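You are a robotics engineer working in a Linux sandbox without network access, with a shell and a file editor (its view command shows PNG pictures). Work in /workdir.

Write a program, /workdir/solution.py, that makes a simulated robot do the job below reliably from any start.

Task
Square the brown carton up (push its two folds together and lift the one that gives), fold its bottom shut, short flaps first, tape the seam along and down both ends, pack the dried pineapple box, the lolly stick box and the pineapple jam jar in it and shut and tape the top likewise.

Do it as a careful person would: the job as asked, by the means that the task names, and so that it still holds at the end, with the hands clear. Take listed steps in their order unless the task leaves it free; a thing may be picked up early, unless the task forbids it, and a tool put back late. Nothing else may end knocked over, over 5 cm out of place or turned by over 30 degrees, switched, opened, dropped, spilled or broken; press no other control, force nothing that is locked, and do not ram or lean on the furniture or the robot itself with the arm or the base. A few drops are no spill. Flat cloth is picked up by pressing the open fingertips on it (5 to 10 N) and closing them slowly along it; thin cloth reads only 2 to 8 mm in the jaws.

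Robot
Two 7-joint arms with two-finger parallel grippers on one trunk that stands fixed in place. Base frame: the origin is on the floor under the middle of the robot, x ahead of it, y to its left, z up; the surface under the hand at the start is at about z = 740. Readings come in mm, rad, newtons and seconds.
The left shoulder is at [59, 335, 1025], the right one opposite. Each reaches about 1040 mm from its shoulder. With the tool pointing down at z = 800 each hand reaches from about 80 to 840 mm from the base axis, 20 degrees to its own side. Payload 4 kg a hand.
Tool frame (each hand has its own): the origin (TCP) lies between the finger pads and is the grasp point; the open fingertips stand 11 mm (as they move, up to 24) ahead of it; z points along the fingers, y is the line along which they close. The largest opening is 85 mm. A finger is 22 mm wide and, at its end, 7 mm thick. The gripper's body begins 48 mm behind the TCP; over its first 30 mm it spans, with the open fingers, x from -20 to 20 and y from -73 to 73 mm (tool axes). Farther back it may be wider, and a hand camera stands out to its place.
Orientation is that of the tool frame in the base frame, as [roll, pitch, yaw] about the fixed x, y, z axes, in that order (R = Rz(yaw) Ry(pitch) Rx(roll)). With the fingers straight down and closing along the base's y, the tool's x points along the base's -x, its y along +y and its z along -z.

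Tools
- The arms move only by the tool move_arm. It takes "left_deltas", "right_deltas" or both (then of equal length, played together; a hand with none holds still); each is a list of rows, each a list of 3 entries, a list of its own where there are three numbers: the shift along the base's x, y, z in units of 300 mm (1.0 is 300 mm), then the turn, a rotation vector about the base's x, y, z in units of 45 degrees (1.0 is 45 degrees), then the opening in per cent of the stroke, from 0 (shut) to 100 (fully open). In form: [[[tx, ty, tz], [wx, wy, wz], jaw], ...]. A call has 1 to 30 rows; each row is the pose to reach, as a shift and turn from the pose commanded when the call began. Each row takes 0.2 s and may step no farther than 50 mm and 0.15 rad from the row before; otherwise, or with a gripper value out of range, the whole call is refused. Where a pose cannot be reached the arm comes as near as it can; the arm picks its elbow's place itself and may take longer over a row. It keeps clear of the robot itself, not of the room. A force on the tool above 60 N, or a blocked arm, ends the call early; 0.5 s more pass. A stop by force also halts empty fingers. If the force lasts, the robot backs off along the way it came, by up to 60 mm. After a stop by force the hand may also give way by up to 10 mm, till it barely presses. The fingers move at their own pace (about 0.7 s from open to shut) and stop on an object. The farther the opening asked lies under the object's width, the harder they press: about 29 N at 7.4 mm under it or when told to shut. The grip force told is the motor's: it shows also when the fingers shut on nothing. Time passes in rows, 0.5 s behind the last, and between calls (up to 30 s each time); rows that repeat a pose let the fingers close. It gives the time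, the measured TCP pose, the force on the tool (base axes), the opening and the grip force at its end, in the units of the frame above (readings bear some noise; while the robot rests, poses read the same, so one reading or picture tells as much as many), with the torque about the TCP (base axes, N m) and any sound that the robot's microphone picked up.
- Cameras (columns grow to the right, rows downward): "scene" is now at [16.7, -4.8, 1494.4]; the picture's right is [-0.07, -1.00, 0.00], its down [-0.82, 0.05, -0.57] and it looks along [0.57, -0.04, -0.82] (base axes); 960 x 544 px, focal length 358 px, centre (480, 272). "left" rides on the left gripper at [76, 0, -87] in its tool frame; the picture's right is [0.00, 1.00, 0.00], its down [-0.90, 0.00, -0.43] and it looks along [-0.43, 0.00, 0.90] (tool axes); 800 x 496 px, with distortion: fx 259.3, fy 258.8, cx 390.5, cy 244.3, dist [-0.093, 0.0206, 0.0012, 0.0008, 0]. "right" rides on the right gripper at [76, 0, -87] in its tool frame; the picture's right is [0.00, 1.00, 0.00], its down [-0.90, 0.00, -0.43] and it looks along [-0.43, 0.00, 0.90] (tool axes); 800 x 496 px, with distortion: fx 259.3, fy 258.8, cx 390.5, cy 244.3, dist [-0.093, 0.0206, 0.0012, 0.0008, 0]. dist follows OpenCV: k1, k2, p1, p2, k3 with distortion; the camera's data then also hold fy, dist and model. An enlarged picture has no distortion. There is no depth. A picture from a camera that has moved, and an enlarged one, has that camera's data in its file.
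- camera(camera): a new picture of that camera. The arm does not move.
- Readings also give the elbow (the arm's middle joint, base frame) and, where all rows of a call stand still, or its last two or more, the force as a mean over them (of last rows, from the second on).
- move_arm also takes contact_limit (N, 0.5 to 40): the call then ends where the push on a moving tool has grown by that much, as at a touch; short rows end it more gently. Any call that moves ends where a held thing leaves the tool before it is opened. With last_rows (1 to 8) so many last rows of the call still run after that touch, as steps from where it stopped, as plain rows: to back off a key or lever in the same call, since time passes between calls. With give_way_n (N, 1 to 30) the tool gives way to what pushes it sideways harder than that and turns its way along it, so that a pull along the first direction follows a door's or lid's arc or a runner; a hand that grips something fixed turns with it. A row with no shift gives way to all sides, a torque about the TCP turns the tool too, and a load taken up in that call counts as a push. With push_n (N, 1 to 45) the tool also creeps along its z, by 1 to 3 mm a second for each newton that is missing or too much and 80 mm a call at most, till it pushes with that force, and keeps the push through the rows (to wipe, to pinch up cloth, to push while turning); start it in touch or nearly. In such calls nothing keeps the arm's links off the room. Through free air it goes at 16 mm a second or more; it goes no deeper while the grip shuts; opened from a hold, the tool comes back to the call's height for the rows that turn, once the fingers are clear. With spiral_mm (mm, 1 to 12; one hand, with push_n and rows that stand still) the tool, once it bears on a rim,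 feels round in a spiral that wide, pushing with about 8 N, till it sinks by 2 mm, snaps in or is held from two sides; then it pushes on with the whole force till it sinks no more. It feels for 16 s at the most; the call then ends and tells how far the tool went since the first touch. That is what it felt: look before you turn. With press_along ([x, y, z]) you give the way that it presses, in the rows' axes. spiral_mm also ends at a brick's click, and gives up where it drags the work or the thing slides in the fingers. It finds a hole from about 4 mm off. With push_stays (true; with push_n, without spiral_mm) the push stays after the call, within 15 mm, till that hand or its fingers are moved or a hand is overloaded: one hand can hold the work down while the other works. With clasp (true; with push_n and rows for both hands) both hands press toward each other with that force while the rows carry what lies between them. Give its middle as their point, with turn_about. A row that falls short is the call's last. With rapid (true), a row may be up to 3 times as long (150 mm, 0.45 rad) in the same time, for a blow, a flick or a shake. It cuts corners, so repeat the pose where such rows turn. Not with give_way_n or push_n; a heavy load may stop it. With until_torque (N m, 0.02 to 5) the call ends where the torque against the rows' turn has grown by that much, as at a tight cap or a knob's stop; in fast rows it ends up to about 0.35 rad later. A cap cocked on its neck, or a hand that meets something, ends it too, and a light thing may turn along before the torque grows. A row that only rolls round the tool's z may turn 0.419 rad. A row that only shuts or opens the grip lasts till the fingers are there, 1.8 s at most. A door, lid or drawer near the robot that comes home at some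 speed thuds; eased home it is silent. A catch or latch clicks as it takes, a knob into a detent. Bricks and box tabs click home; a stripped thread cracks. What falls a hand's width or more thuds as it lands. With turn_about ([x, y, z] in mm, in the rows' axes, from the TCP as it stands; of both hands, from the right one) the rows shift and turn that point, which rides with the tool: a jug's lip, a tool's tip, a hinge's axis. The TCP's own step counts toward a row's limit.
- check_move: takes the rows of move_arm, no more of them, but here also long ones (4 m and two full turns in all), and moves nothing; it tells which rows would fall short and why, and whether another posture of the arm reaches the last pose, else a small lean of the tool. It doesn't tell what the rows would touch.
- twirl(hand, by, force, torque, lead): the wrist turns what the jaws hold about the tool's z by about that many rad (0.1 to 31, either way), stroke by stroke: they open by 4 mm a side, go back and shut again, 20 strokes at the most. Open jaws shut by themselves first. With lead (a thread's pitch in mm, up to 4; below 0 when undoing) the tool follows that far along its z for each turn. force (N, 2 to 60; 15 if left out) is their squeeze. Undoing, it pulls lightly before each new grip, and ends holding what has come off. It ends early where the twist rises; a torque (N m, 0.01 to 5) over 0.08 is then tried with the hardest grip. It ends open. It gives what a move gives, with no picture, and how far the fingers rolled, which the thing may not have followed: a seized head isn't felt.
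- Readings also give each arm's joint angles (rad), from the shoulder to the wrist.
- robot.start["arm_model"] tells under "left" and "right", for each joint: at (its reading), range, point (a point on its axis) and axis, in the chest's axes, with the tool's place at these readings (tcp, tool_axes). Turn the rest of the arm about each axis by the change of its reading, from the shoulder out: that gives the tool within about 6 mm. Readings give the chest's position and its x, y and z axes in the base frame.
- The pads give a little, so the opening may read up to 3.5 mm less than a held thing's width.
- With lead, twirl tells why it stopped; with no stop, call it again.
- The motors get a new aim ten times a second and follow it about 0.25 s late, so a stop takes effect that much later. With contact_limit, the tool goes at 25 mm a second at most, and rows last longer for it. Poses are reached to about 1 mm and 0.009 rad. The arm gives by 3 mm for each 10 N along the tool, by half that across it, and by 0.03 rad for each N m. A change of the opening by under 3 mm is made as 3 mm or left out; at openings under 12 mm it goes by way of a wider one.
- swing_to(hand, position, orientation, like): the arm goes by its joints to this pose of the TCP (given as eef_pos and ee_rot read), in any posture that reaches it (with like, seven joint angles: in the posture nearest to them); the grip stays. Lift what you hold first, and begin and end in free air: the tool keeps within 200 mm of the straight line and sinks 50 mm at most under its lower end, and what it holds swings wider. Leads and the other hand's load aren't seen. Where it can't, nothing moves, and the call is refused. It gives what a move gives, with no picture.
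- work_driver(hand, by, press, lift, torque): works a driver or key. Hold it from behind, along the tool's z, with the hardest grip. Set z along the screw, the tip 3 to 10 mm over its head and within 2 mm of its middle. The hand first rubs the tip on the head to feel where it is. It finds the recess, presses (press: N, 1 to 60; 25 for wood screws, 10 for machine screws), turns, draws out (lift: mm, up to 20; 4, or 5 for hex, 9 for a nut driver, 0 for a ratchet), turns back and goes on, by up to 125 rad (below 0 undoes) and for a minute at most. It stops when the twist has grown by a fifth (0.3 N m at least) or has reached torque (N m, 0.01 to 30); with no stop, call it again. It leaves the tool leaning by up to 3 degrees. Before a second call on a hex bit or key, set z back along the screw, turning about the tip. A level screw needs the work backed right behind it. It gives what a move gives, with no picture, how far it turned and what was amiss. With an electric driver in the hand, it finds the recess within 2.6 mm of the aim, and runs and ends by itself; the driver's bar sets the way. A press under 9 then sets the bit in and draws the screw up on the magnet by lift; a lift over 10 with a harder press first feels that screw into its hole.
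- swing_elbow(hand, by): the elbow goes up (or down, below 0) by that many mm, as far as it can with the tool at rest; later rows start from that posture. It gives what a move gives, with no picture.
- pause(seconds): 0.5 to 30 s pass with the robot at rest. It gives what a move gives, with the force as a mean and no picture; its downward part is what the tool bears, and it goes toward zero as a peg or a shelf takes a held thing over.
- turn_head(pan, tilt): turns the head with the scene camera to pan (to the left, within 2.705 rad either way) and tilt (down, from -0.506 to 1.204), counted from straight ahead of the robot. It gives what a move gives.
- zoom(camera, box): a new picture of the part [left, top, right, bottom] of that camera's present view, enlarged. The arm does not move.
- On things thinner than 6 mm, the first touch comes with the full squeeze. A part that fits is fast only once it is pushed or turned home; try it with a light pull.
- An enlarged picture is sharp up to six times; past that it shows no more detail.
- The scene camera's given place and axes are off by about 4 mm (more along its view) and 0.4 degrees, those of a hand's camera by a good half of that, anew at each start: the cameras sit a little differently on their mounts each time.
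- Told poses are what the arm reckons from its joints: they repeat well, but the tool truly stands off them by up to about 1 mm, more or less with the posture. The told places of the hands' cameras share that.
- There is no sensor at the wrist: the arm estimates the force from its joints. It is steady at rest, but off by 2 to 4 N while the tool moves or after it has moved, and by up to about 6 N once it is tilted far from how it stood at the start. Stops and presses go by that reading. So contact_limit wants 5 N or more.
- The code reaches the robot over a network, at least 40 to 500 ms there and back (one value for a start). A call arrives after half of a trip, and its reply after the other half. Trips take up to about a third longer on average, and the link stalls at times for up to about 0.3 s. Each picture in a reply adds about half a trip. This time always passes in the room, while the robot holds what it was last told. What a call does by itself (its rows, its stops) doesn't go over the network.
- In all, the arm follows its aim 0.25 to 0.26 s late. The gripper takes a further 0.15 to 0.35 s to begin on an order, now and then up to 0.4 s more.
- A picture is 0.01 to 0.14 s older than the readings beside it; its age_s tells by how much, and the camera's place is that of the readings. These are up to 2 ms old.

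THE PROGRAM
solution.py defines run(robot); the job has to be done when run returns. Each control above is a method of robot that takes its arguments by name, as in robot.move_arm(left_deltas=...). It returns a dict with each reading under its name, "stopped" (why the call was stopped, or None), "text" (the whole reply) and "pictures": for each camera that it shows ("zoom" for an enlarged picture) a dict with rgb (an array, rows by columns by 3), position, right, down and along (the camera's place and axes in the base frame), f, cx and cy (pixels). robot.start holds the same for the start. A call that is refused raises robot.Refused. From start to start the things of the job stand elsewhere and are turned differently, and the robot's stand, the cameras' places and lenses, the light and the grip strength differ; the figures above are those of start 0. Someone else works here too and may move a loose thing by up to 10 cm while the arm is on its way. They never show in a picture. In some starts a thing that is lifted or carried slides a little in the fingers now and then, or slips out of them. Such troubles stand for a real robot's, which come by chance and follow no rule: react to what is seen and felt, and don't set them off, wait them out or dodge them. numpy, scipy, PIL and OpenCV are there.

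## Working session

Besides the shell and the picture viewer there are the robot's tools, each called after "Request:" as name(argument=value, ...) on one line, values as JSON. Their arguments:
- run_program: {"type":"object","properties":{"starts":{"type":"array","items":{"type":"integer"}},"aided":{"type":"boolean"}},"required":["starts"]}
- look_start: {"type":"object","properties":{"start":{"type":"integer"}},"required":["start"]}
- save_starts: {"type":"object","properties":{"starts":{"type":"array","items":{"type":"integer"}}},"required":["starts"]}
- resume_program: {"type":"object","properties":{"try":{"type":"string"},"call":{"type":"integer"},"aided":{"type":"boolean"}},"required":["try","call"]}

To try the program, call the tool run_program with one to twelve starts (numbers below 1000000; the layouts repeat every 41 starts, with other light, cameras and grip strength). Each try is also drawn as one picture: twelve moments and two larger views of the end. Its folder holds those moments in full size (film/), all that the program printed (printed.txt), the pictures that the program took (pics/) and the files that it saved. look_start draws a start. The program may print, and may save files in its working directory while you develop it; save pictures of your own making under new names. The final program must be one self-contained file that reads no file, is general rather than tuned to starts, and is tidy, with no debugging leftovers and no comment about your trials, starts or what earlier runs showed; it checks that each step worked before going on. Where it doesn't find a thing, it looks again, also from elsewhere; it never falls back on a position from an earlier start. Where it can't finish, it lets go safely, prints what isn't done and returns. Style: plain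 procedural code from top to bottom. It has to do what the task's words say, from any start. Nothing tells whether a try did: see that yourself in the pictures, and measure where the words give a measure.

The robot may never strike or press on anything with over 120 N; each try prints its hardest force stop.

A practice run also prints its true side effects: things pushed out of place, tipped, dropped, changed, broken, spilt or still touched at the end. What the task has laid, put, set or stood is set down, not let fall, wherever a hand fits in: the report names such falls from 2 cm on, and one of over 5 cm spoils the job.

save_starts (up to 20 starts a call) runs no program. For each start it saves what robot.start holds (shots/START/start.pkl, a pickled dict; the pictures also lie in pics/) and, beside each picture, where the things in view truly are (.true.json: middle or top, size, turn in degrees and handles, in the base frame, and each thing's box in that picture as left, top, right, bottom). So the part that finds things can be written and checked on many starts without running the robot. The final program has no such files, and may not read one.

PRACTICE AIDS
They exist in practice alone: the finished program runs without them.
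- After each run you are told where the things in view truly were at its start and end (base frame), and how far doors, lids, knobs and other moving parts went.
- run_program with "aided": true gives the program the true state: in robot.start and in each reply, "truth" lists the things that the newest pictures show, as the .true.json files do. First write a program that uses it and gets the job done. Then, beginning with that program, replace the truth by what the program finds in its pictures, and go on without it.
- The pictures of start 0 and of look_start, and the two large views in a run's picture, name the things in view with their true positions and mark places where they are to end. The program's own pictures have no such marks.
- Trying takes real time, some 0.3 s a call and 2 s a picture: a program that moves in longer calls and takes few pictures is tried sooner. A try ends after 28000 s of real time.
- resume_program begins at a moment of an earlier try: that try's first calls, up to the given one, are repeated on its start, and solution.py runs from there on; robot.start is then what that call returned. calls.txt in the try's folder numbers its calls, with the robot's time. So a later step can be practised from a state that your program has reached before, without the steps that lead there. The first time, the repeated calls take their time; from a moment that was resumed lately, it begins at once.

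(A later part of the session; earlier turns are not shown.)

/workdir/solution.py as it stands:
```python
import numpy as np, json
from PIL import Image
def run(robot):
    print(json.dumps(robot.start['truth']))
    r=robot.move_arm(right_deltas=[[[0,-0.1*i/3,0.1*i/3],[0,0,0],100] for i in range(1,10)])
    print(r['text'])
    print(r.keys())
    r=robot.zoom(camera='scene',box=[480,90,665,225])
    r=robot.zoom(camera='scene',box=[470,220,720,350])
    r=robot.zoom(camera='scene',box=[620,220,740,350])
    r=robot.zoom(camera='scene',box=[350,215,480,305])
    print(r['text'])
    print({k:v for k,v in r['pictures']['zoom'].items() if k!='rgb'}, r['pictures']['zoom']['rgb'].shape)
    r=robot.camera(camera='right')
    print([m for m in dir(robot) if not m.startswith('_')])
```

View /workdir/runs/004_start0/film.png

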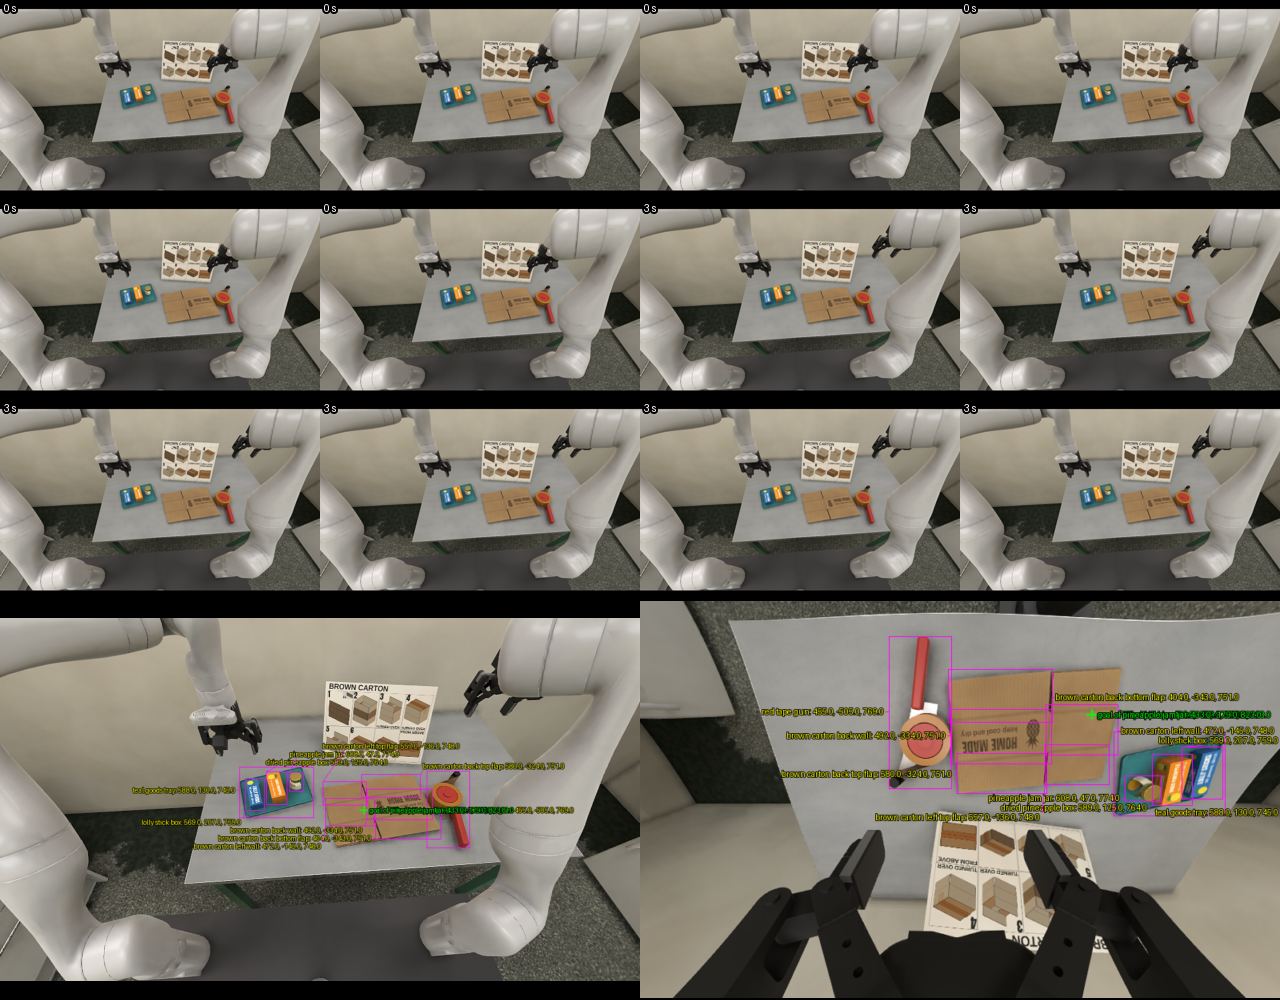

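View /workdir/runs/004_start0/pics/002_zoom.png

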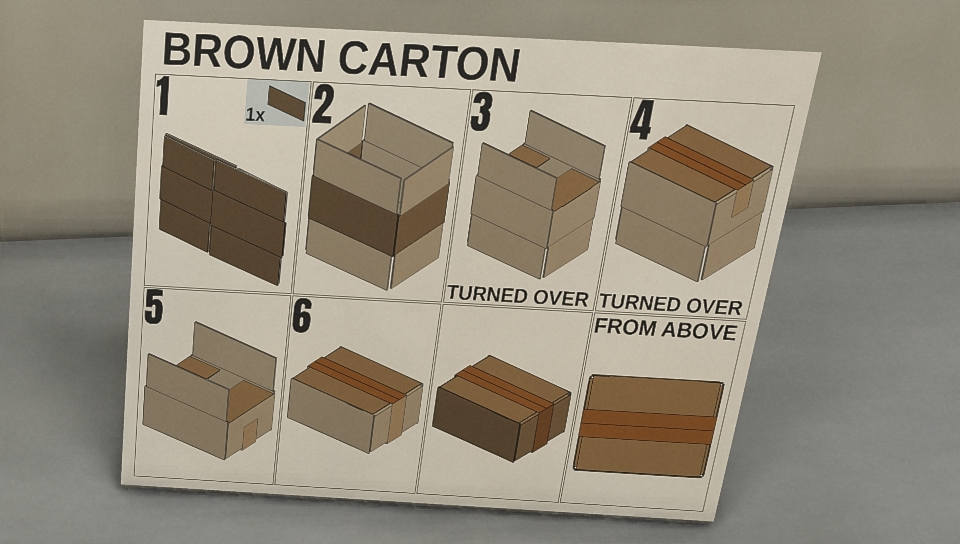

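View /workdir/runs/004_start0/pics/003_zoom.png

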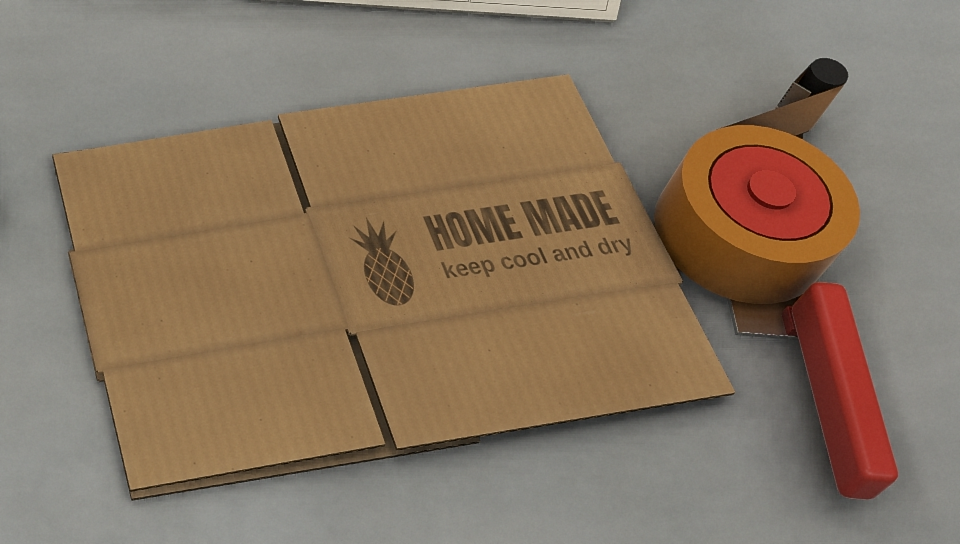

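View /workdir/runs/004_start0/pics/004_zoom.png

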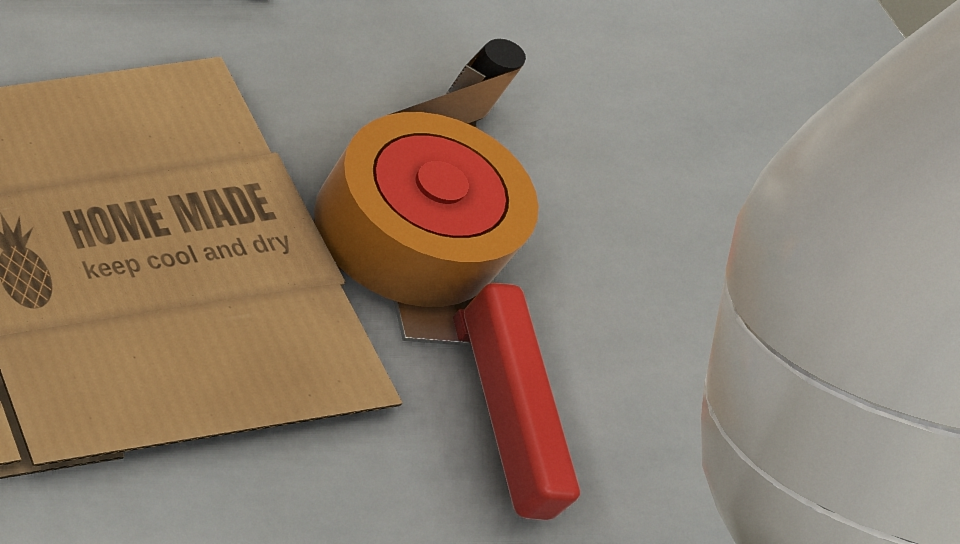

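View /workdir/runs/004_start0/pics/005_zoom.png

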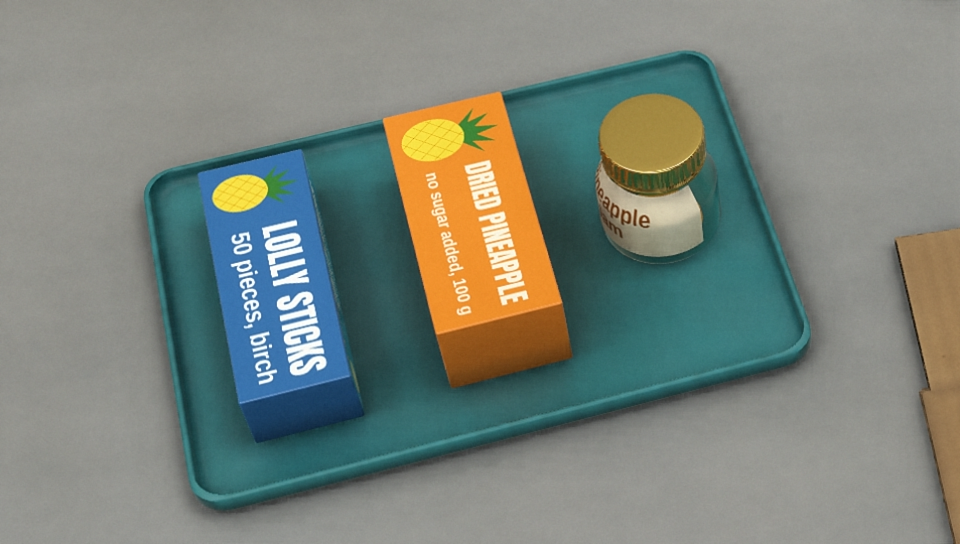

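```bash
mkdir -p /workdir/dev; cd /workdir; cat > dev/lib0.py <<'E'
import numpy as np, json, math
from scipy.spatial.transform import Rotation as Rot
np.set_printoptions(precision=1, suppress=True, linewidth=200)
S = {}
def unit(v):
    v=np.asarray(v,float); return v/np.linalg.norm(v)
def rot(axis,deg): return Rot.from_rotvec(unit(axis)*math.radians(deg)).as_matrix()
def frame(z,x=None,y=None):
    z=unit(z)
    if x is not None:
        x=unit(np.asarray(x,float)-z*np.dot(x,z)); y=np.cross(z,x)
    else:
        y=unit(np.asarray(y,float)-z*np.dot(y,z)); x=np.cross(y,z)
    return np.column_stack([x,y,z])
def meas(h):
    r=S['last']; return np.array(r[h+'_eef_pos'],float), Rot.from_euler('xyz',r[h+'_ee_rot']).as_matrix()
def force(h): return np.array(S['last'][h+'_wrist_force'],float)
def init(robot,jaw=None):
    S['robot']=robot; S['last']=robot.start; S['cmd']={}; S['jaw']={}
    for h in ('left','right'):
        S['cmd'][h]=meas(h); S['jaw'][h]=min(100,robot.start[h+'_opening']/0.85)
    if jaw: S['jaw'].update(jaw)
def sync(h): S['cmd'][h]=meas(h)
def truth(name=None,r=None):
    T={t['name']:t for t in (r or S['last']).get('truth',[])}
    return T if name is None else T.get(name)
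def dense(p0,R0,j0,way,n=None):
    out=[]
    for k,(p,R,j) in enumerate(way):
        rv=Rot.from_matrix(R@R0.T).as_rotvec()
        m=n[k]
        for i in range(1,m+1):
            t=i/m; out.append((p0+(p-p0)*t,Rot.from_rotvec(rv*t).as_matrix()@R0,j))
        p0,R0=p,R
    return out
def move(step=40.,ang=0.13,**kw):
    ways={}
    for h in ('left','right'):
        w=kw.pop(h,None)
        if w is None: continue
        if isinstance(w,tuple): w=[w]
        p0,R0=S['cmd'][h]; j0=S['jaw'][h]; ww=[]
        for e in w:
            e=list(e)+[None]*(3-len(e))
            p0=p0 if e[0] is None else np.asarray(e[0],float); R0=R0 if e[1] is None else e[1]; j0=j0 if e[2] is None else e[2]
            ww.append((p0,R0,j0))
        ways[h]=ww
    L=max(len(w) for w in ways.values())
    for w in ways.values(): w+= [w[-1]]*(L-len(w))
    n=[1]*L
    for h,w in ways.items():
        p0,R0=S['cmd'][h]
        for k,(p,R,j) in enumerate(w):
            n[k]=max(n[k],math.ceil(np.linalg.norm(p-p0)/step-1e-6),math.ceil(Rot.from_matrix(R@R0.T).magnitude()/ang-1e-6)); p0,R0=p,R
    D={h:dense(*S['cmd'][h],S['jaw'][h],w,n) for h,w in ways.items()}
    N=sum(n)
    for a in range(0,N,30):
        args={}
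        for h,d in D.items():
            p0,R0=S['cmd'][h]
            args[h+'_deltas']=[[((p-p0)/300).tolist(),(Rot.from_matrix(R@R0.T).as_rotvec()/(math.pi/4)).tolist(),float(j)] for p,R,j in d[a:a+30]]
        r=S['robot'].move_arm(**args,**kw); S['last']=r
        for h,d in D.items():
            p,R,j=d[a:a+30][-1]; S['cmd'][h]=(p,R); S['jaw'][h]=j
            pm,Rm=meas(h)
            if r['stopped'] or any(k in kw for k in ('push_n','give_way_n')): sync(h)
            elif np.linalg.norm(pm-p)>8 or Rot.from_matrix(R@Rm.T).magnitude()>0.08:
                print('  OFF',h,pm-p,round(Rot.from_matrix(R@Rm.T).magnitude(),3),force(h),extra(r))
        if r['stopped']:
            print('  STOP',r['stopped']); break
    return r
def extra(r):
    return [l for l in r['text'].split('\n') if not l.startswith(('clock','left_','right_','chest','head','left joints','right joints'))]
def swing(h,p,R,like=None):
    kw={} if like is None else {'like':[float(x) for x in like]}
    r=S['robot'].swing_to(hand=h,position=[float(x) for x in p],orientation=Rot.from_matrix(R).as_euler('xyz').tolist(),**kw)
    S['last']=r; S['cmd'][h]=(np.asarray(p,float),R)
    if r['stopped']: print('  STOP',r['stopped']); sync(h)
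    return r
def cam(c):
    r=S['robot'].camera(camera=c); S['shot']=r; return r['pictures'][c]
def zoom(c,box):
    r=S['robot'].zoom(camera=c,box=[int(b) for b in box]); S['shot']=r; return r['pictures']['zoom']
def rep(tag=''):
    r=S['last']
    print(tag,'t',r['clock'],*[f"| {h[0]} {np.array(r[h+'_eef_pos'])} F{np.array(r[h+'_wrist_force'])} o{r[h+'_opening']}" for h in ('left','right')],extra(r) or '')
DOWN=frame([0,0,-1],x=[-1,0,0])
CAMP=np.array([76,0,-87.]); CAMZ=np.array([-0.43,0,0.903])
def look_pose(target,dirn,dist,xhint):
    "tool pose whose camera looks along dirn at target"
    C=frame(dirn,x=xhint); R=C@frame(CAMZ,x=[1,0,0]).T
    return np.asarray(target,float)-unit(dirn)*dist-R@CAMP,R
E
cat > dev/mk.sh <<'E'
#!/bin/bash
cd /workdir; cat "$@" > solution.py; python3 -m py_compile solution.py
E
chmod +x dev/mk.sh
cat > dev/e1.py <<'E'
def run(robot):
    init(robot)
    g=np.array([470,-505,769.])
    move(right=([560,-505,900],DOWN)); rep(); print(S['last']['pictures'].keys())
    cam('right'); zoom('right',[230,40,550,240])
    for tgt,d,x in [([560,-505,769],[0,0,-1],[-1,0,0]),([450,-505,769],[0,0,-1],[-1,0,0]),([530,-505,769],[0,0.75,-0.66],[0,-0.66,-0.75]),([530,-505,769],[0,-0.75,-0.66],[0,0.66,-0.75])]:
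        p,R=look_pose(tgt,d,210,x)
        print(p,R)
        try:
            move(right=(S['cmd']['right'][0]*[1,1,0]+[0,0,950],None))
            swing('right',p*[1,1,0]+[0,0,950],R)
            if p[2]<830: p[2]=830
            move(right=(p,R)); rep()
            cam('right'); zoom('right',[250,140,530,314])
        except robot.Refused as e: print(e)
E
dev/mk.sh dev/lib0.py dev/e1.py
```

```text
(no output)
```

Request:
run_program(starts=[0])

```text
start 0: the program ran to its end; ended at 30 s after 23 calls; force stops 0; side effects: none; picture: runs/005_start0/film.png
truly, at the start (base frame, mm): brown carton middle [475.0, -175.0, 742.0], turned -84.0 degrees; dried pineapple box middle [589.0, 125.0, 764.0], turned -166.0 degrees; brown carton inside top [433.0, -179.0, 823.0], turned -84.0 degrees; lolly stick box middle [569.0, 207.0, 759.0], turned -166.0 degrees; pineapple jam jar middle [608.0, 47.0, 774.0], turned -166.0 degrees; brown carton back wall middle [492.0, -334.0, 751.0], turned to 178.0 degrees (shut 90.0, open 0.0); teal goods tray middle [588.0, 130.0, 745.0], turned -166.0 degrees; brown carton back bottom flap middle [404.0, -343.0, 751.0], turned to 0.0 degrees (shut 90.0, open 0.0); brown carton back top flap middle [580.0, -324.0, 751.0], turned to 0.0 degrees (shut 90.0, open 0.0); red tape gun middle [455.0, -505.0, 769.0], turned -9.0 degrees; brown carton front bottom flap middle [387.0, -184.0, 742.0], turned to 0.0 degrees (shut 90.0, open 0.0); brown carton left wall middle [472.0, -145.0, 748.0], turned to 2.0 degrees (shut 90.0, open 0.0); brown carton front top flap middle [564.0, -165.0, 742.0], turned to 0.0 degrees (shut 90.0, open 0.0); brown carton left bottom flap middle [388.0, -154.0, 748.0],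 turned to 0.0 degrees (shut 90.0, open 0.0); brown carton left top flap middle [557.0, -136.0, 748.0], turned to 0.0 degrees (shut 90.0, open 0.0); carton leaflet middle [815.0, -288.0, 873.0], turned -99.0 degrees
truly, at the end (base frame, mm): brown carton middle [475.0, -175.0, 742.0], turned -84.0 degrees; dried pineapple box middle [589.0, 125.0, 764.0], turned -166.0 degrees; brown carton inside top [433.0, -179.0, 823.0], turned -84.0 degrees; lolly stick box middle [569.0, 207.0, 759.0], turned -166.0 degrees; pineapple jam jar middle [608.0, 47.0, 774.0], turned -166.0 degrees; red tape gun middle [455.0, -505.0, 769.0], turned -9.0 degrees; brown carton back wall middle [492.0, -334.0, 751.0], turned to 178.0 degrees (shut 90.0, open 0.0); brown carton back top flap middle [580.0, -324.0, 751.0], turned to 0.0 degrees (shut 90.0, open 0.0); brown carton back bottom flap middle [404.0, -343.0, 751.0], turned to 0.0 degrees (shut 90.0, open 0.0); teal goods tray middle [588.0, 130.0, 745.0], turned -166.0 degrees; brown carton front top flap middle [564.0, -165.0, 742.0], turned to 0.0 degrees (shut 90.0, open 0.0); carton leaflet middle [815.0, -288.0, 873.0], turned -99.0 degrees; brown carton front bottom flap middle [387.0, -184.0, 742.0], turned to 0.0 degrees (shut 90.0, open 0.0); brown carton left wall middle [472.0, -145.0, 748.0], turned to 2.0 degrees (shut 90.0, open 0.0); brown carton left top flap middle [557.0, -136.0, 748.0], turned to 0.0 degrees (shut 90.0, open 0.0); brown carton left bottom flap middle [388.0, -154.0, 748.0], turned to 0.0 degrees (shut 90.0, open 0.0)
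truly, parts that move: brown carton back wall turns from 90 (shut) to 0 (open) degrees: 178 at the start, 178 to 178 on the way, 178 at the end; brown carton back bottom flap turns from 90 (shut) to 0 (open) degrees: 0 at the start, 0 to 0 on the way, 0 at the end; brown carton back top flap turns from 90 (shut) to 0 (open) degrees: 0 at the start, 0 to 0 on the way, 0 at the end; brown carton front bottom flap turns from 90 (shut) to 0 (open) degrees: 0 at the start, 0 to 0 on the way, 0 at the end; brown carton left wall turns from 90 (shut) to 0 (open) degrees: 2 at the start, 2 to 2 on the way, 2 at the end; brown carton front top flap turns from 90 (shut) to 0 (open) degrees: 0 at the start, 0 to 0 on the way, 0 at the end; brown carton left bottom flap turns from 90 (shut) to 0 (open) degrees: 0 at the start, 0 to 0 on the way, 0 at the end; brown carton left top flap turns from 90 (shut) to 0 (open) degrees: 0 at the start, 0 to 0 on the way, 0 at the end
 t 1.9 | l [ 509.8  186.8 1035.6] F[-0.2 -1.1 -0.9] o85.1 | r [ 559.9 -505.3  899.3] F[ 0.2  0.6 -0.1] o85.1 
dict_keys([])
[ 591.2 -505.   867.8] [[-0.9  0.  -0.4]
 [ 0.   1.   0. ]
 [ 0.4  0.  -0.9]]
 t 7.4 | l [ 509.7  186.9 1035.5] F[-1.1 -0.9 -0.9] o85.1 | r [ 591.4 -504.4  867.6] F[ 0.6 -0.3  1.6] o85.1 
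[ 481.2 -505.   867.8] [[-0.9  0.  -0.4]
 [ 0.   1.   0. ]
 [ 0.4  0.  -0.9]]
 t 12.8 | l [ 509.7  186.9 1035.6] F[-0.6 -1.5 -2.3] o85.1 | r [ 480.9 -505.1  867.6] F[0.6 0.9 0.9] o85.1 
[ 530.  -558.5  857.7] [[ 0.  -1.   0. ]
 [-0.9  0.   0.4]
 [-0.4  0.  -0.9]]
 t 20.4 | l [ 509.7  186.9 1035.6] F[-0.3 -1.5 -1.6] o85.1 | r [ 529.9 -558.6  857.7] F[2.5 0.5 1.2] o85.1 
[ 530.  -451.5  857.7] [[ 0.   1.   0. ]
 [ 0.9  0.  -0.4]
 [-0.4  0.  -0.9]]
 t 30.2 | l [ 509.7  186.9 1035.6] F[ 0.9 -0.4 -1.2] o85.1 | r [ 529.7 -451.3  857.5] F[-1.   0.4 -0.3] o85.1
```

```bash
cd /workdir; cat > dev/mont.py <<'E'
import sys
from PIL import Image, ImageDraw
def mont(files,out,cols=2,w=800):
    ims=[Image.open(f).convert('RGB') for f in files]
    ims=[i.resize((w,int(i.height*w/i.width)),Image.LANCZOS) for i in ims]
    h=max(i.height for i in ims); rows=(len(ims)+cols-1)//cols
    M=Image.new('RGB',(w*cols,h*rows))
    for k,(i,f) in enumerate(zip(ims,files)):
        M.paste(i,((k%cols)*w,(k//cols)*h)); ImageDraw.Draw(M).text(((k%cols)*w+3,(k//cols)*h+3),f.split('/')[-1],fill=(255,255,0))
    M.save(out)
if __name__=='__main__':
    mont(sys.argv[3:],'/tmp/m.png',int(sys.argv[1]),int(sys.argv[2]))
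E
ls runs/005_start0/pics/*.png; python3 dev/mont.py 2 800 runs/005_start0/pics/0{0[1-9],[12]?}_right.png runs/005_start0/pics/003_zoom.png
```

```text
runs/005_start0/pics/000_left.png
runs/005_start0/pics/000_right.png
runs/005_start0/pics/000_scene.png
runs/005_start0/pics/002_right.png
runs/005_start0/pics/003_zoom.png
runs/005_start0/pics/008_right.png
runs/005_start0/pics/009_zoom.png
runs/005_start0/pics/014_right.png
runs/005_start0/pics/015_zoom.png
runs/005_start0/pics/020_right.png
runs/005_start0/pics/021_zoom.png
runs/005_start0/pics/026_right.png
runs/005_start0/pics/027_zoom.png
```

View /tmp/m.png

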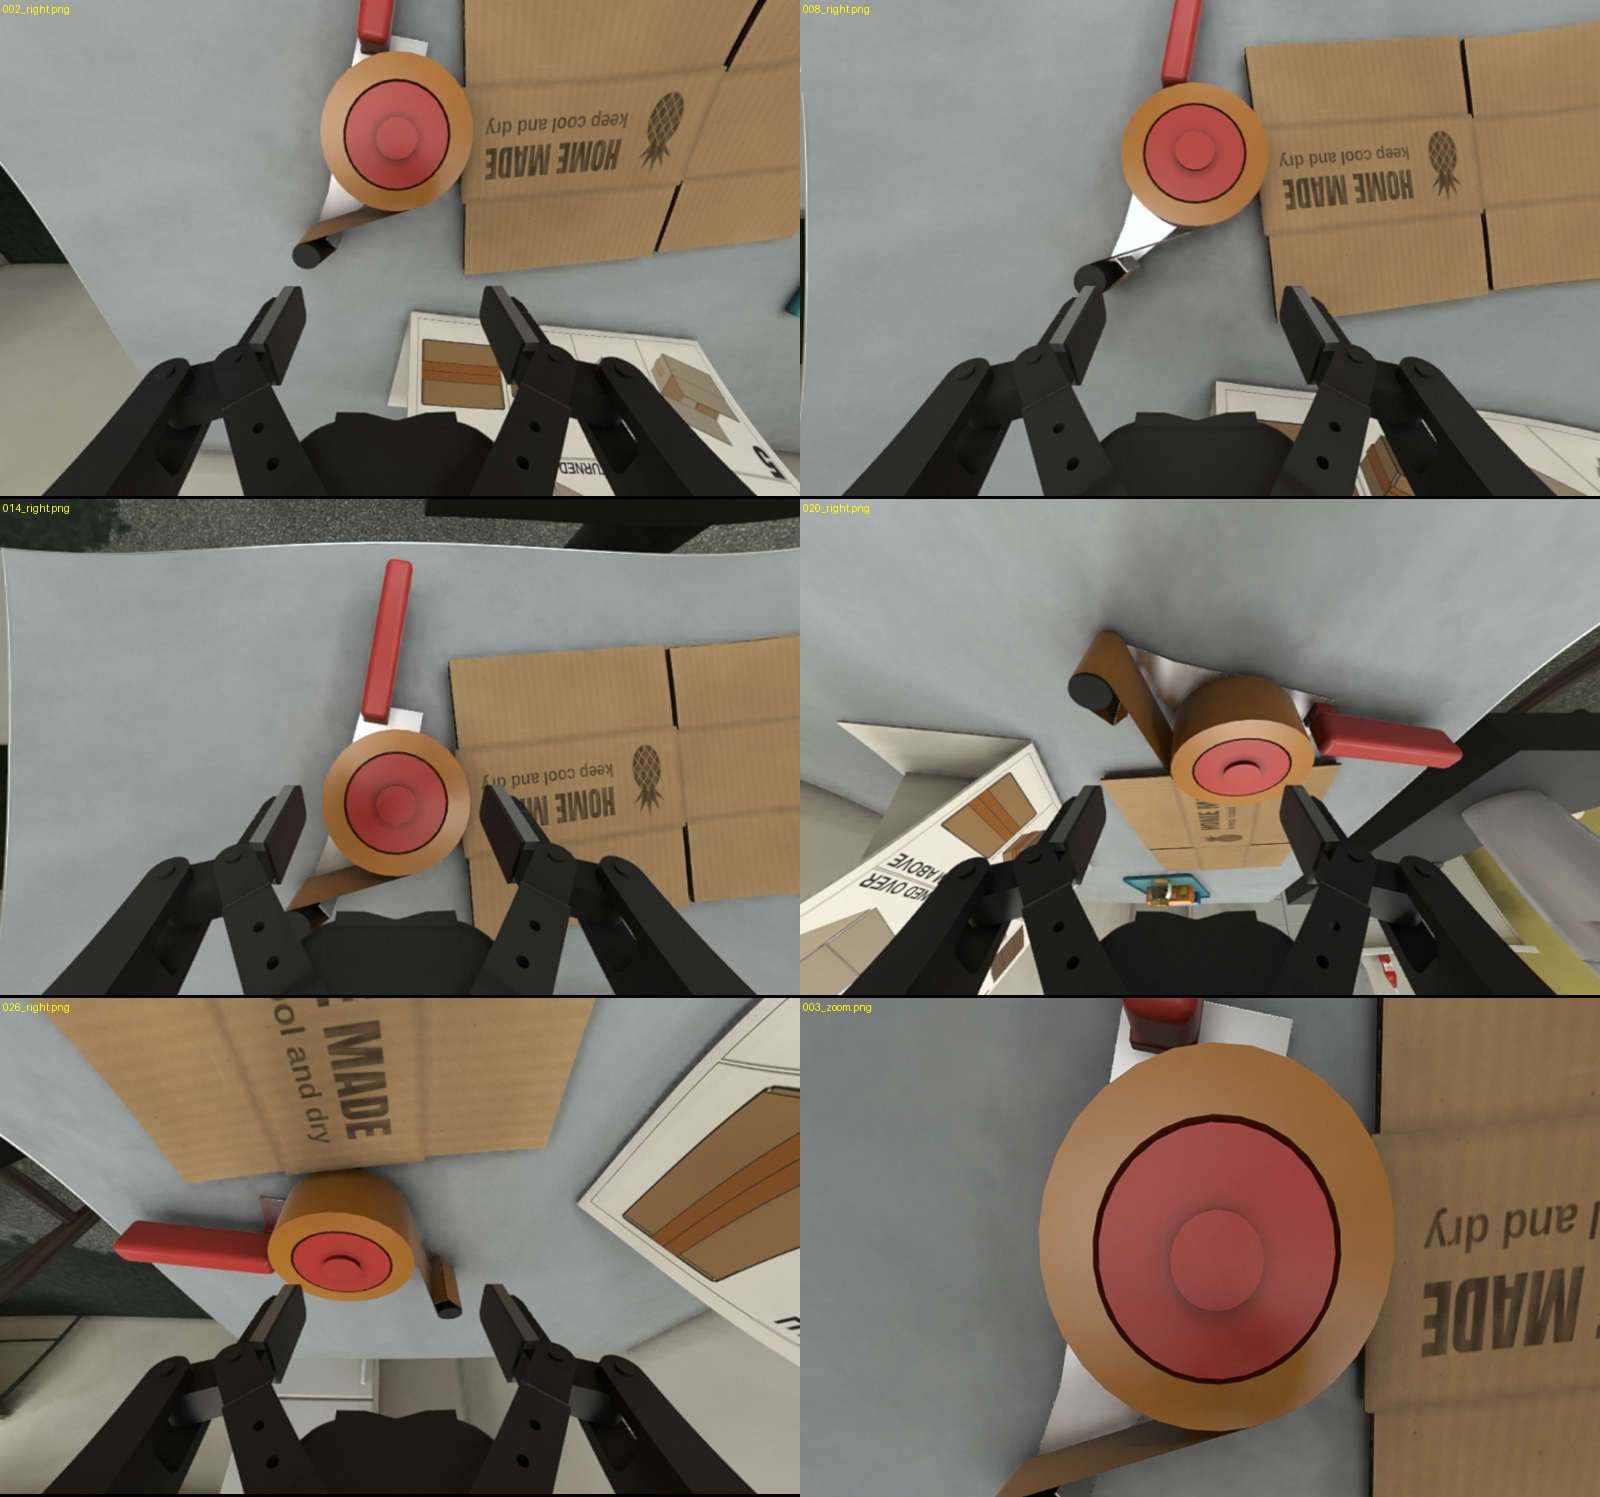

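```bash
cd /workdir; python3 - <<'E'
from PIL import Image
d='runs/005_start0/pics/'
a=Image.open(d+'008_right.png').crop((250,190,410,310)).resize((800,600),Image.LANCZOS)
b=Image.open(d+'020_right.png').crop((240,115,400,235)).resize((800,600),Image.LANCZOS)
c=Image.open(d+'026_right.png').crop((380,225,500,325)).resize((720,600),Image.LANCZOS)
e=Image.open('runs/004_start0/pics/004_zoom.png').crop((400,20,560,140)).resize((800,600),Image.LANCZOS)
M=Image.new('RGB',(1600,1200)); M.paste(a,(0,0));M.paste(b,(800,0));M.paste(c,(0,600));M.paste(e,(800,600));M.save('/tmp/m.png')
E
```

```text
(no output)
```

View /tmp/m.png

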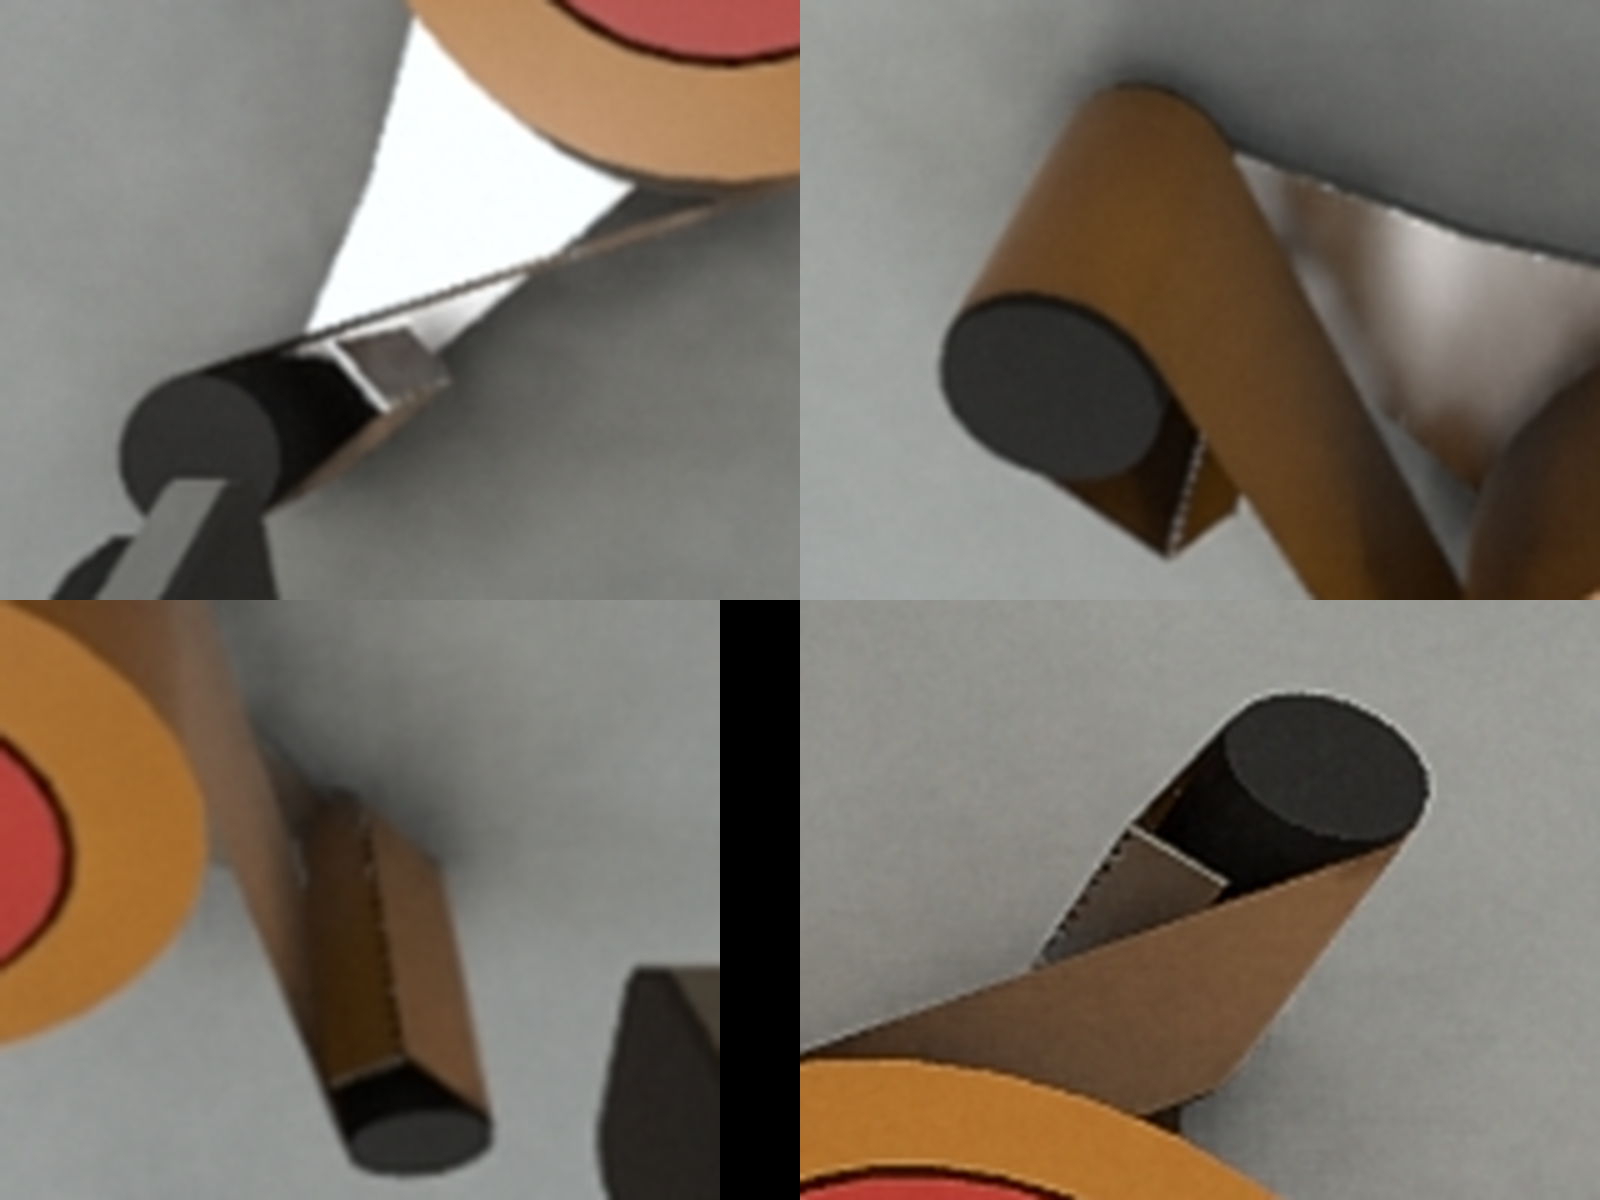

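```bash
cd /workdir; cat > dev/vis.py <<'E'
import numpy as np, json, cv2
from PIL import Image
def load(path):
    p=json.load(open(path[:-4]+'.json')); p={k:(np.array(v,float) if isinstance(v,list) else v) for k,v in p.items()}
    p['rgb']=np.array(Image.open(path).convert('RGB')); return p
def project(p,P):
    P=np.asarray(P,float)-p['position']
    z=P@p['along']; z=np.where(z>1,z,np.nan); x=P@p['right']/z; y=P@p['down']/z
    if 'dist' in p:
        k1,k2,p1,p2,k3=p['dist']; r=x*x+y*y; g=1+r*(k1+r*(k2+r*k3))
        x,y=x*g+2*p1*x*y+p2*(r+2*x*x), y*g+p1*(r+2*y*y)+2*p2*x*y
    return np.stack([p['cx']+p['f']*x,p['cy']+p.get('fy',p['f'])*y],-1)
def ray(p,uv):
    uv=np.asarray(uv,float); xd=(uv[...,0]-p['cx'])/p['f']; yd=(uv[...,1]-p['cy'])/p.get('fy',p['f']); x,y=xd,yd
    if 'dist' in p:
        k1,k2,p1,p2,k3=p['dist']
        for _ in range(30):
            r=x*x+y*y; g=1+r*(k1+r*(k2+r*k3))
            x,y=(xd-2*p1*x*y-p2*(r+2*x*x))/g,(yd-p1*(r+2*y*y)-2*p2*x*y)/g
    return x[...,None]*p['right']+y[...,None]*p['down']+p['along']
def hit(p,uv,z):
    d=ray(p,uv); return p['position']+d*((z-p['position'][2])/d[...,2])[...,None]
def ortho(p,o,ex,ey,xr,yr,s):
    xs=np.arange(xr[0],xr[1],s); ys=np.arange(yr[0],yr[1],s)
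    P=np.asarray(o,float)+xs[None,:,None]*np.asarray(ex,float)+ys[:,None,None]*np.asarray(ey,float)
    uv=np.nan_to_num(project(p,P),nan=-9).astype(np.float32)
    return cv2.remap(p['rgb'],uv[...,0],uv[...,1],cv2.INTER_CUBIC)
def grid(im,xr,yr,s,d=20):
    im=im.copy()
    for x in range(int(np.ceil(xr[0]/d)*d),int(xr[1]),d):
        c=int(round((x-xr[0])/s)); im[::3,c]=(0,255,255); cv2.putText(im,str(x),(c+2,10),0,0.35,(255,255,0))
    for y in range(int(np.ceil(yr[0]/d)*d),int(yr[1]),d):
        c=int(round((y-yr[0])/s)); im[c,::3]=(0,255,255); cv2.putText(im,str(y),(2,c-2),0,0.35,(255,255,0))
    return im
E
python3 - <<'E'
import sys; sys.path.insert(0,'dev')
from vis import *
d='runs/005_start0/pics/'
a=np.radians(-9); ex=np.array([np.cos(a),np.sin(a),0]); ey=np.array([np.sin(a),-np.cos(a),0])
xr=(-170,170); yr=(-80,80); s=0.25
ims=[grid(ortho(load(d+f),[455,-505,z],ex,ey,xr,yr,s),xr,yr,s) for f,z in [('002_right.png',795),('014_right.png',785)]]
Image.fromarray(np.vstack(ims)).save('/tmp/m.png')
for c in ['right']:
    for t in json.load(open(f'shots/38/pics/000_{c}.true.json'))['things']:
        if 'brown' in t['name']: t.pop('box',0); print(t)
E
```

```text
{'name': 'brown carton', 'centre': [451.0, -170.0, 742.0], 'size': [220.0, 96.0, 4.0], 'yaw': -90.0, 'tilt': 0, 'foot_top_z': [740.0, 743.0]}
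{'name': 'brown carton inside', 'top': [408.0, -170.0, 823.0], 'size': [208.0, 148.0], 'yaw': -90.0}
{'name': 'brown carton back wall', 'centre': [451.0, -330.0, 751.0], 'moves': 'turns', 'axis': [-1.0, 0.0, 0.0], 'pivot': [451.0, -440.0, 749.0], 'now': 178.0, 'shut_open': [90.0, 0.0]}
{'name': 'brown carton back top flap', 'centre': [539.0, -330.0, 751.0], 'handles': [[572.0, -330.0, 751.0]], 'moves': 'turns', 'axis': [0.0, 1.0, 0.0], 'pivot': [499.0, -330.0, 751.0], 'now': 0.0, 'shut_open': [90.0, 0.0]}
{'name': 'brown carton back bottom flap', 'centre': [362.0, -330.0, 751.0], 'handles': [[330.0, -365.0, 751.0]], 'moves': 'turns', 'axis': [0.0, -1.0, 0.0], 'pivot': [402.0, -330.0, 751.0], 'now': 0.0, 'shut_open': [90.0, 0.0]}
{'name': 'brown carton left wall', 'centre': [451.0, -140.0, 748.0], 'moves': 'turns', 'axis': [-1.0, 0.0, 0.0], 'pivot': [451.0, -220.0, 749.0], 'now': 2.0, 'shut_open': [90.0, 0.0]}
{'name': 'brown carton front top flap', 'centre': [539.0, -170.0, 742.0], 'handles': [[572.0, -170.0, 742.0]], 'moves': 'turns', 'axis': [0.0, -1.0, 0.0], 'pivot': [499.0, -170.0, 742.0], 'now': 0.0, 'shut_open': [90.0, 0.0]}
{'name': 'brown carton left top flap', 'centre': [535.0, -140.0, 748.0], 'handles': [[568.0, -140.0, 748.0]], 'moves': 'turns', 'axis': [0.0, 1.0, -0.03], 'pivot': [495.0, -140.0, 748.0], 'now': 0.0, 'shut_open': [90.0, 0.0]}
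{'name': 'brown carton front bottom flap', 'centre': [362.0, -170.0, 742.0], 'handles': [[329.0, -134.0, 742.0]], 'moves': 'turns', 'axis': [0.0, 1.0, 0.0], 'pivot': [402.0, -170.0, 742.0], 'now': 0.0, 'shut_open': [90.0, 0.0]}
{'name': 'brown carton left bottom flap', 'centre': [366.0, -140.0, 748.0], 'handles': [[333.0, -165.0, 749.0]], 'moves': 'turns', 'axis': [0.0, -1.0, 0.03], 'pivot': [406.0, -140.0, 748.0], 'now': 0.0, 'shut_open': [90.0, 0.0]}
```

View /tmp/m.png

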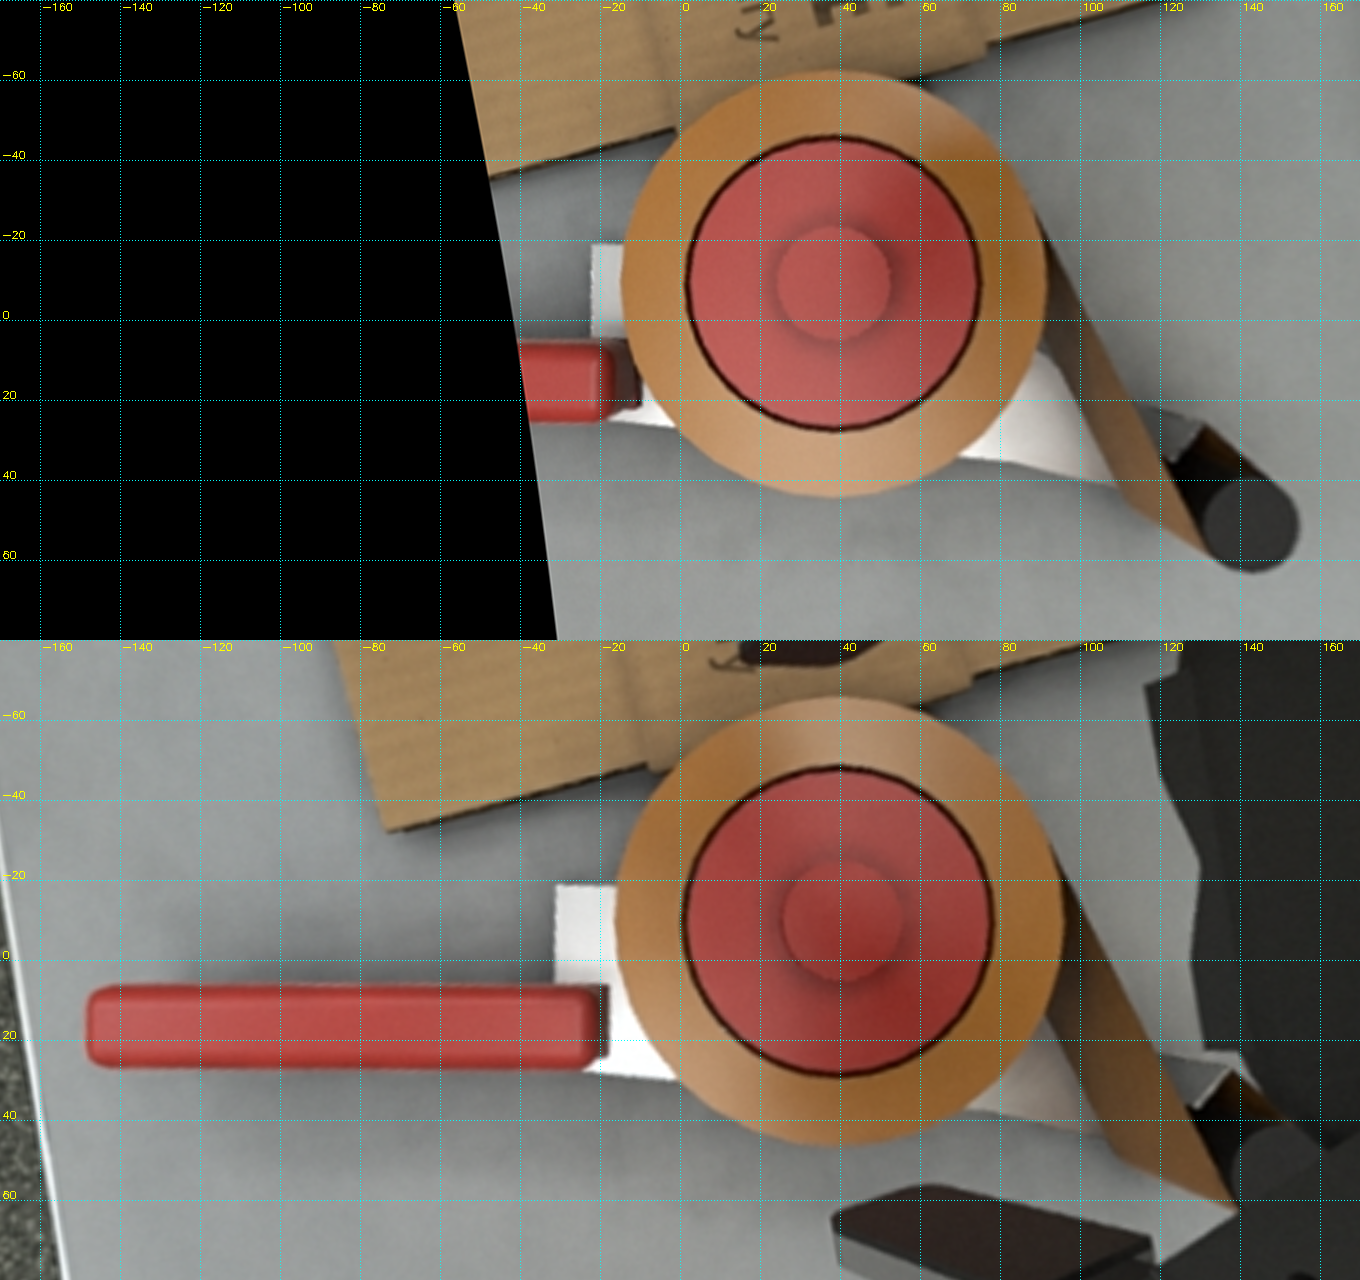

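```bash
cd /workdir; cat >> dev/lib0.py <<'E'
def cs(tag=''):
    T=truth(); o=[]
    c=T.get('brown carton')
    if c: o.append(f"c{c['centre']} yaw{c['yaw']} tilt{c['tilt']} z{c['foot_top_z']}")
    for n,t in T.items():
        if 'now' in t:
            w=n.split()[2:]; o.append(''.join(x[0] for x in w)+f":{t['now']:.0f}")
    r=S['last']
    print(tag,f"t{r['clock']}",' '.join(o),*[f"|{h[0]} {np.array(r[h+'_eef_pos'])} F{np.array(r[h+'_wrist_force'])}" for h in ('left','right')],extra(r) or '')
Z=np.array([0,0,1.])
E
cat > dev/e2.py <<'E'
def run(robot):
    init(robot)
    c=truth('brown carton'); a=math.radians(c['yaw']); ex=np.array([math.cos(a),math.sin(a),0]); ey=np.cross(Z,ex)
    o=np.array(c['centre'][:2]+[740.])
    A=o-110*ex; B=o+110*ex; C=o+270*ex
    t=math.radians(55); zl=ex*math.sin(t)-Z*math.cos(t); RL=frame(zl,x=Z)
    RR=frame(-Z,x=ex)
    tipL=A-ex*18+Z*(11*math.sin(t)+1.5)
    pL=tipL-zl*24
    pR=C+ex*(11+12)+Z*(24+1.5)
    swing('left',pL+Z*150,RL); swing('right',pR+Z*150,RR)
    move(left=(None,None,0),right=(None,None,0))
    move(left=(pL+Z*15,RL),right=(pR+Z*15,RR)); cs()
    for h in ('left','right'):
        p=S['cmd'][h][0]; move(**{h:(p-Z*25,None)},contact_limit=5); cs('touch')
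        move(**{h:(S['cmd'][h][0]+Z*2.5,None)}); cs('up')
    cam('scene')
    for i in range(14):
        move(left=(S['cmd']['left'][0]+ex*(3 if i<5 else 0),None),right=(S['cmd']['right'][0]-ex*2,None)); cs(i)
        if np.linalg.norm(force('right'))>20: break
    cam('scene')
    p0=S['cmd']['right'][0]
    for d in [1,2,3,5,8,12,16,20,30,40,50,60,70,80,90]:
        r=math.radians(d)
        move(right=(p0+160*((math.cos(r)-1)*ex+math.sin(r)*Z),None)); cs(d)
        if np.linalg.norm(force('right'))>40: break
    cam('scene')
E
dev/mk.sh dev/lib0.py dev/e2.py
```

```text
(no output)
```

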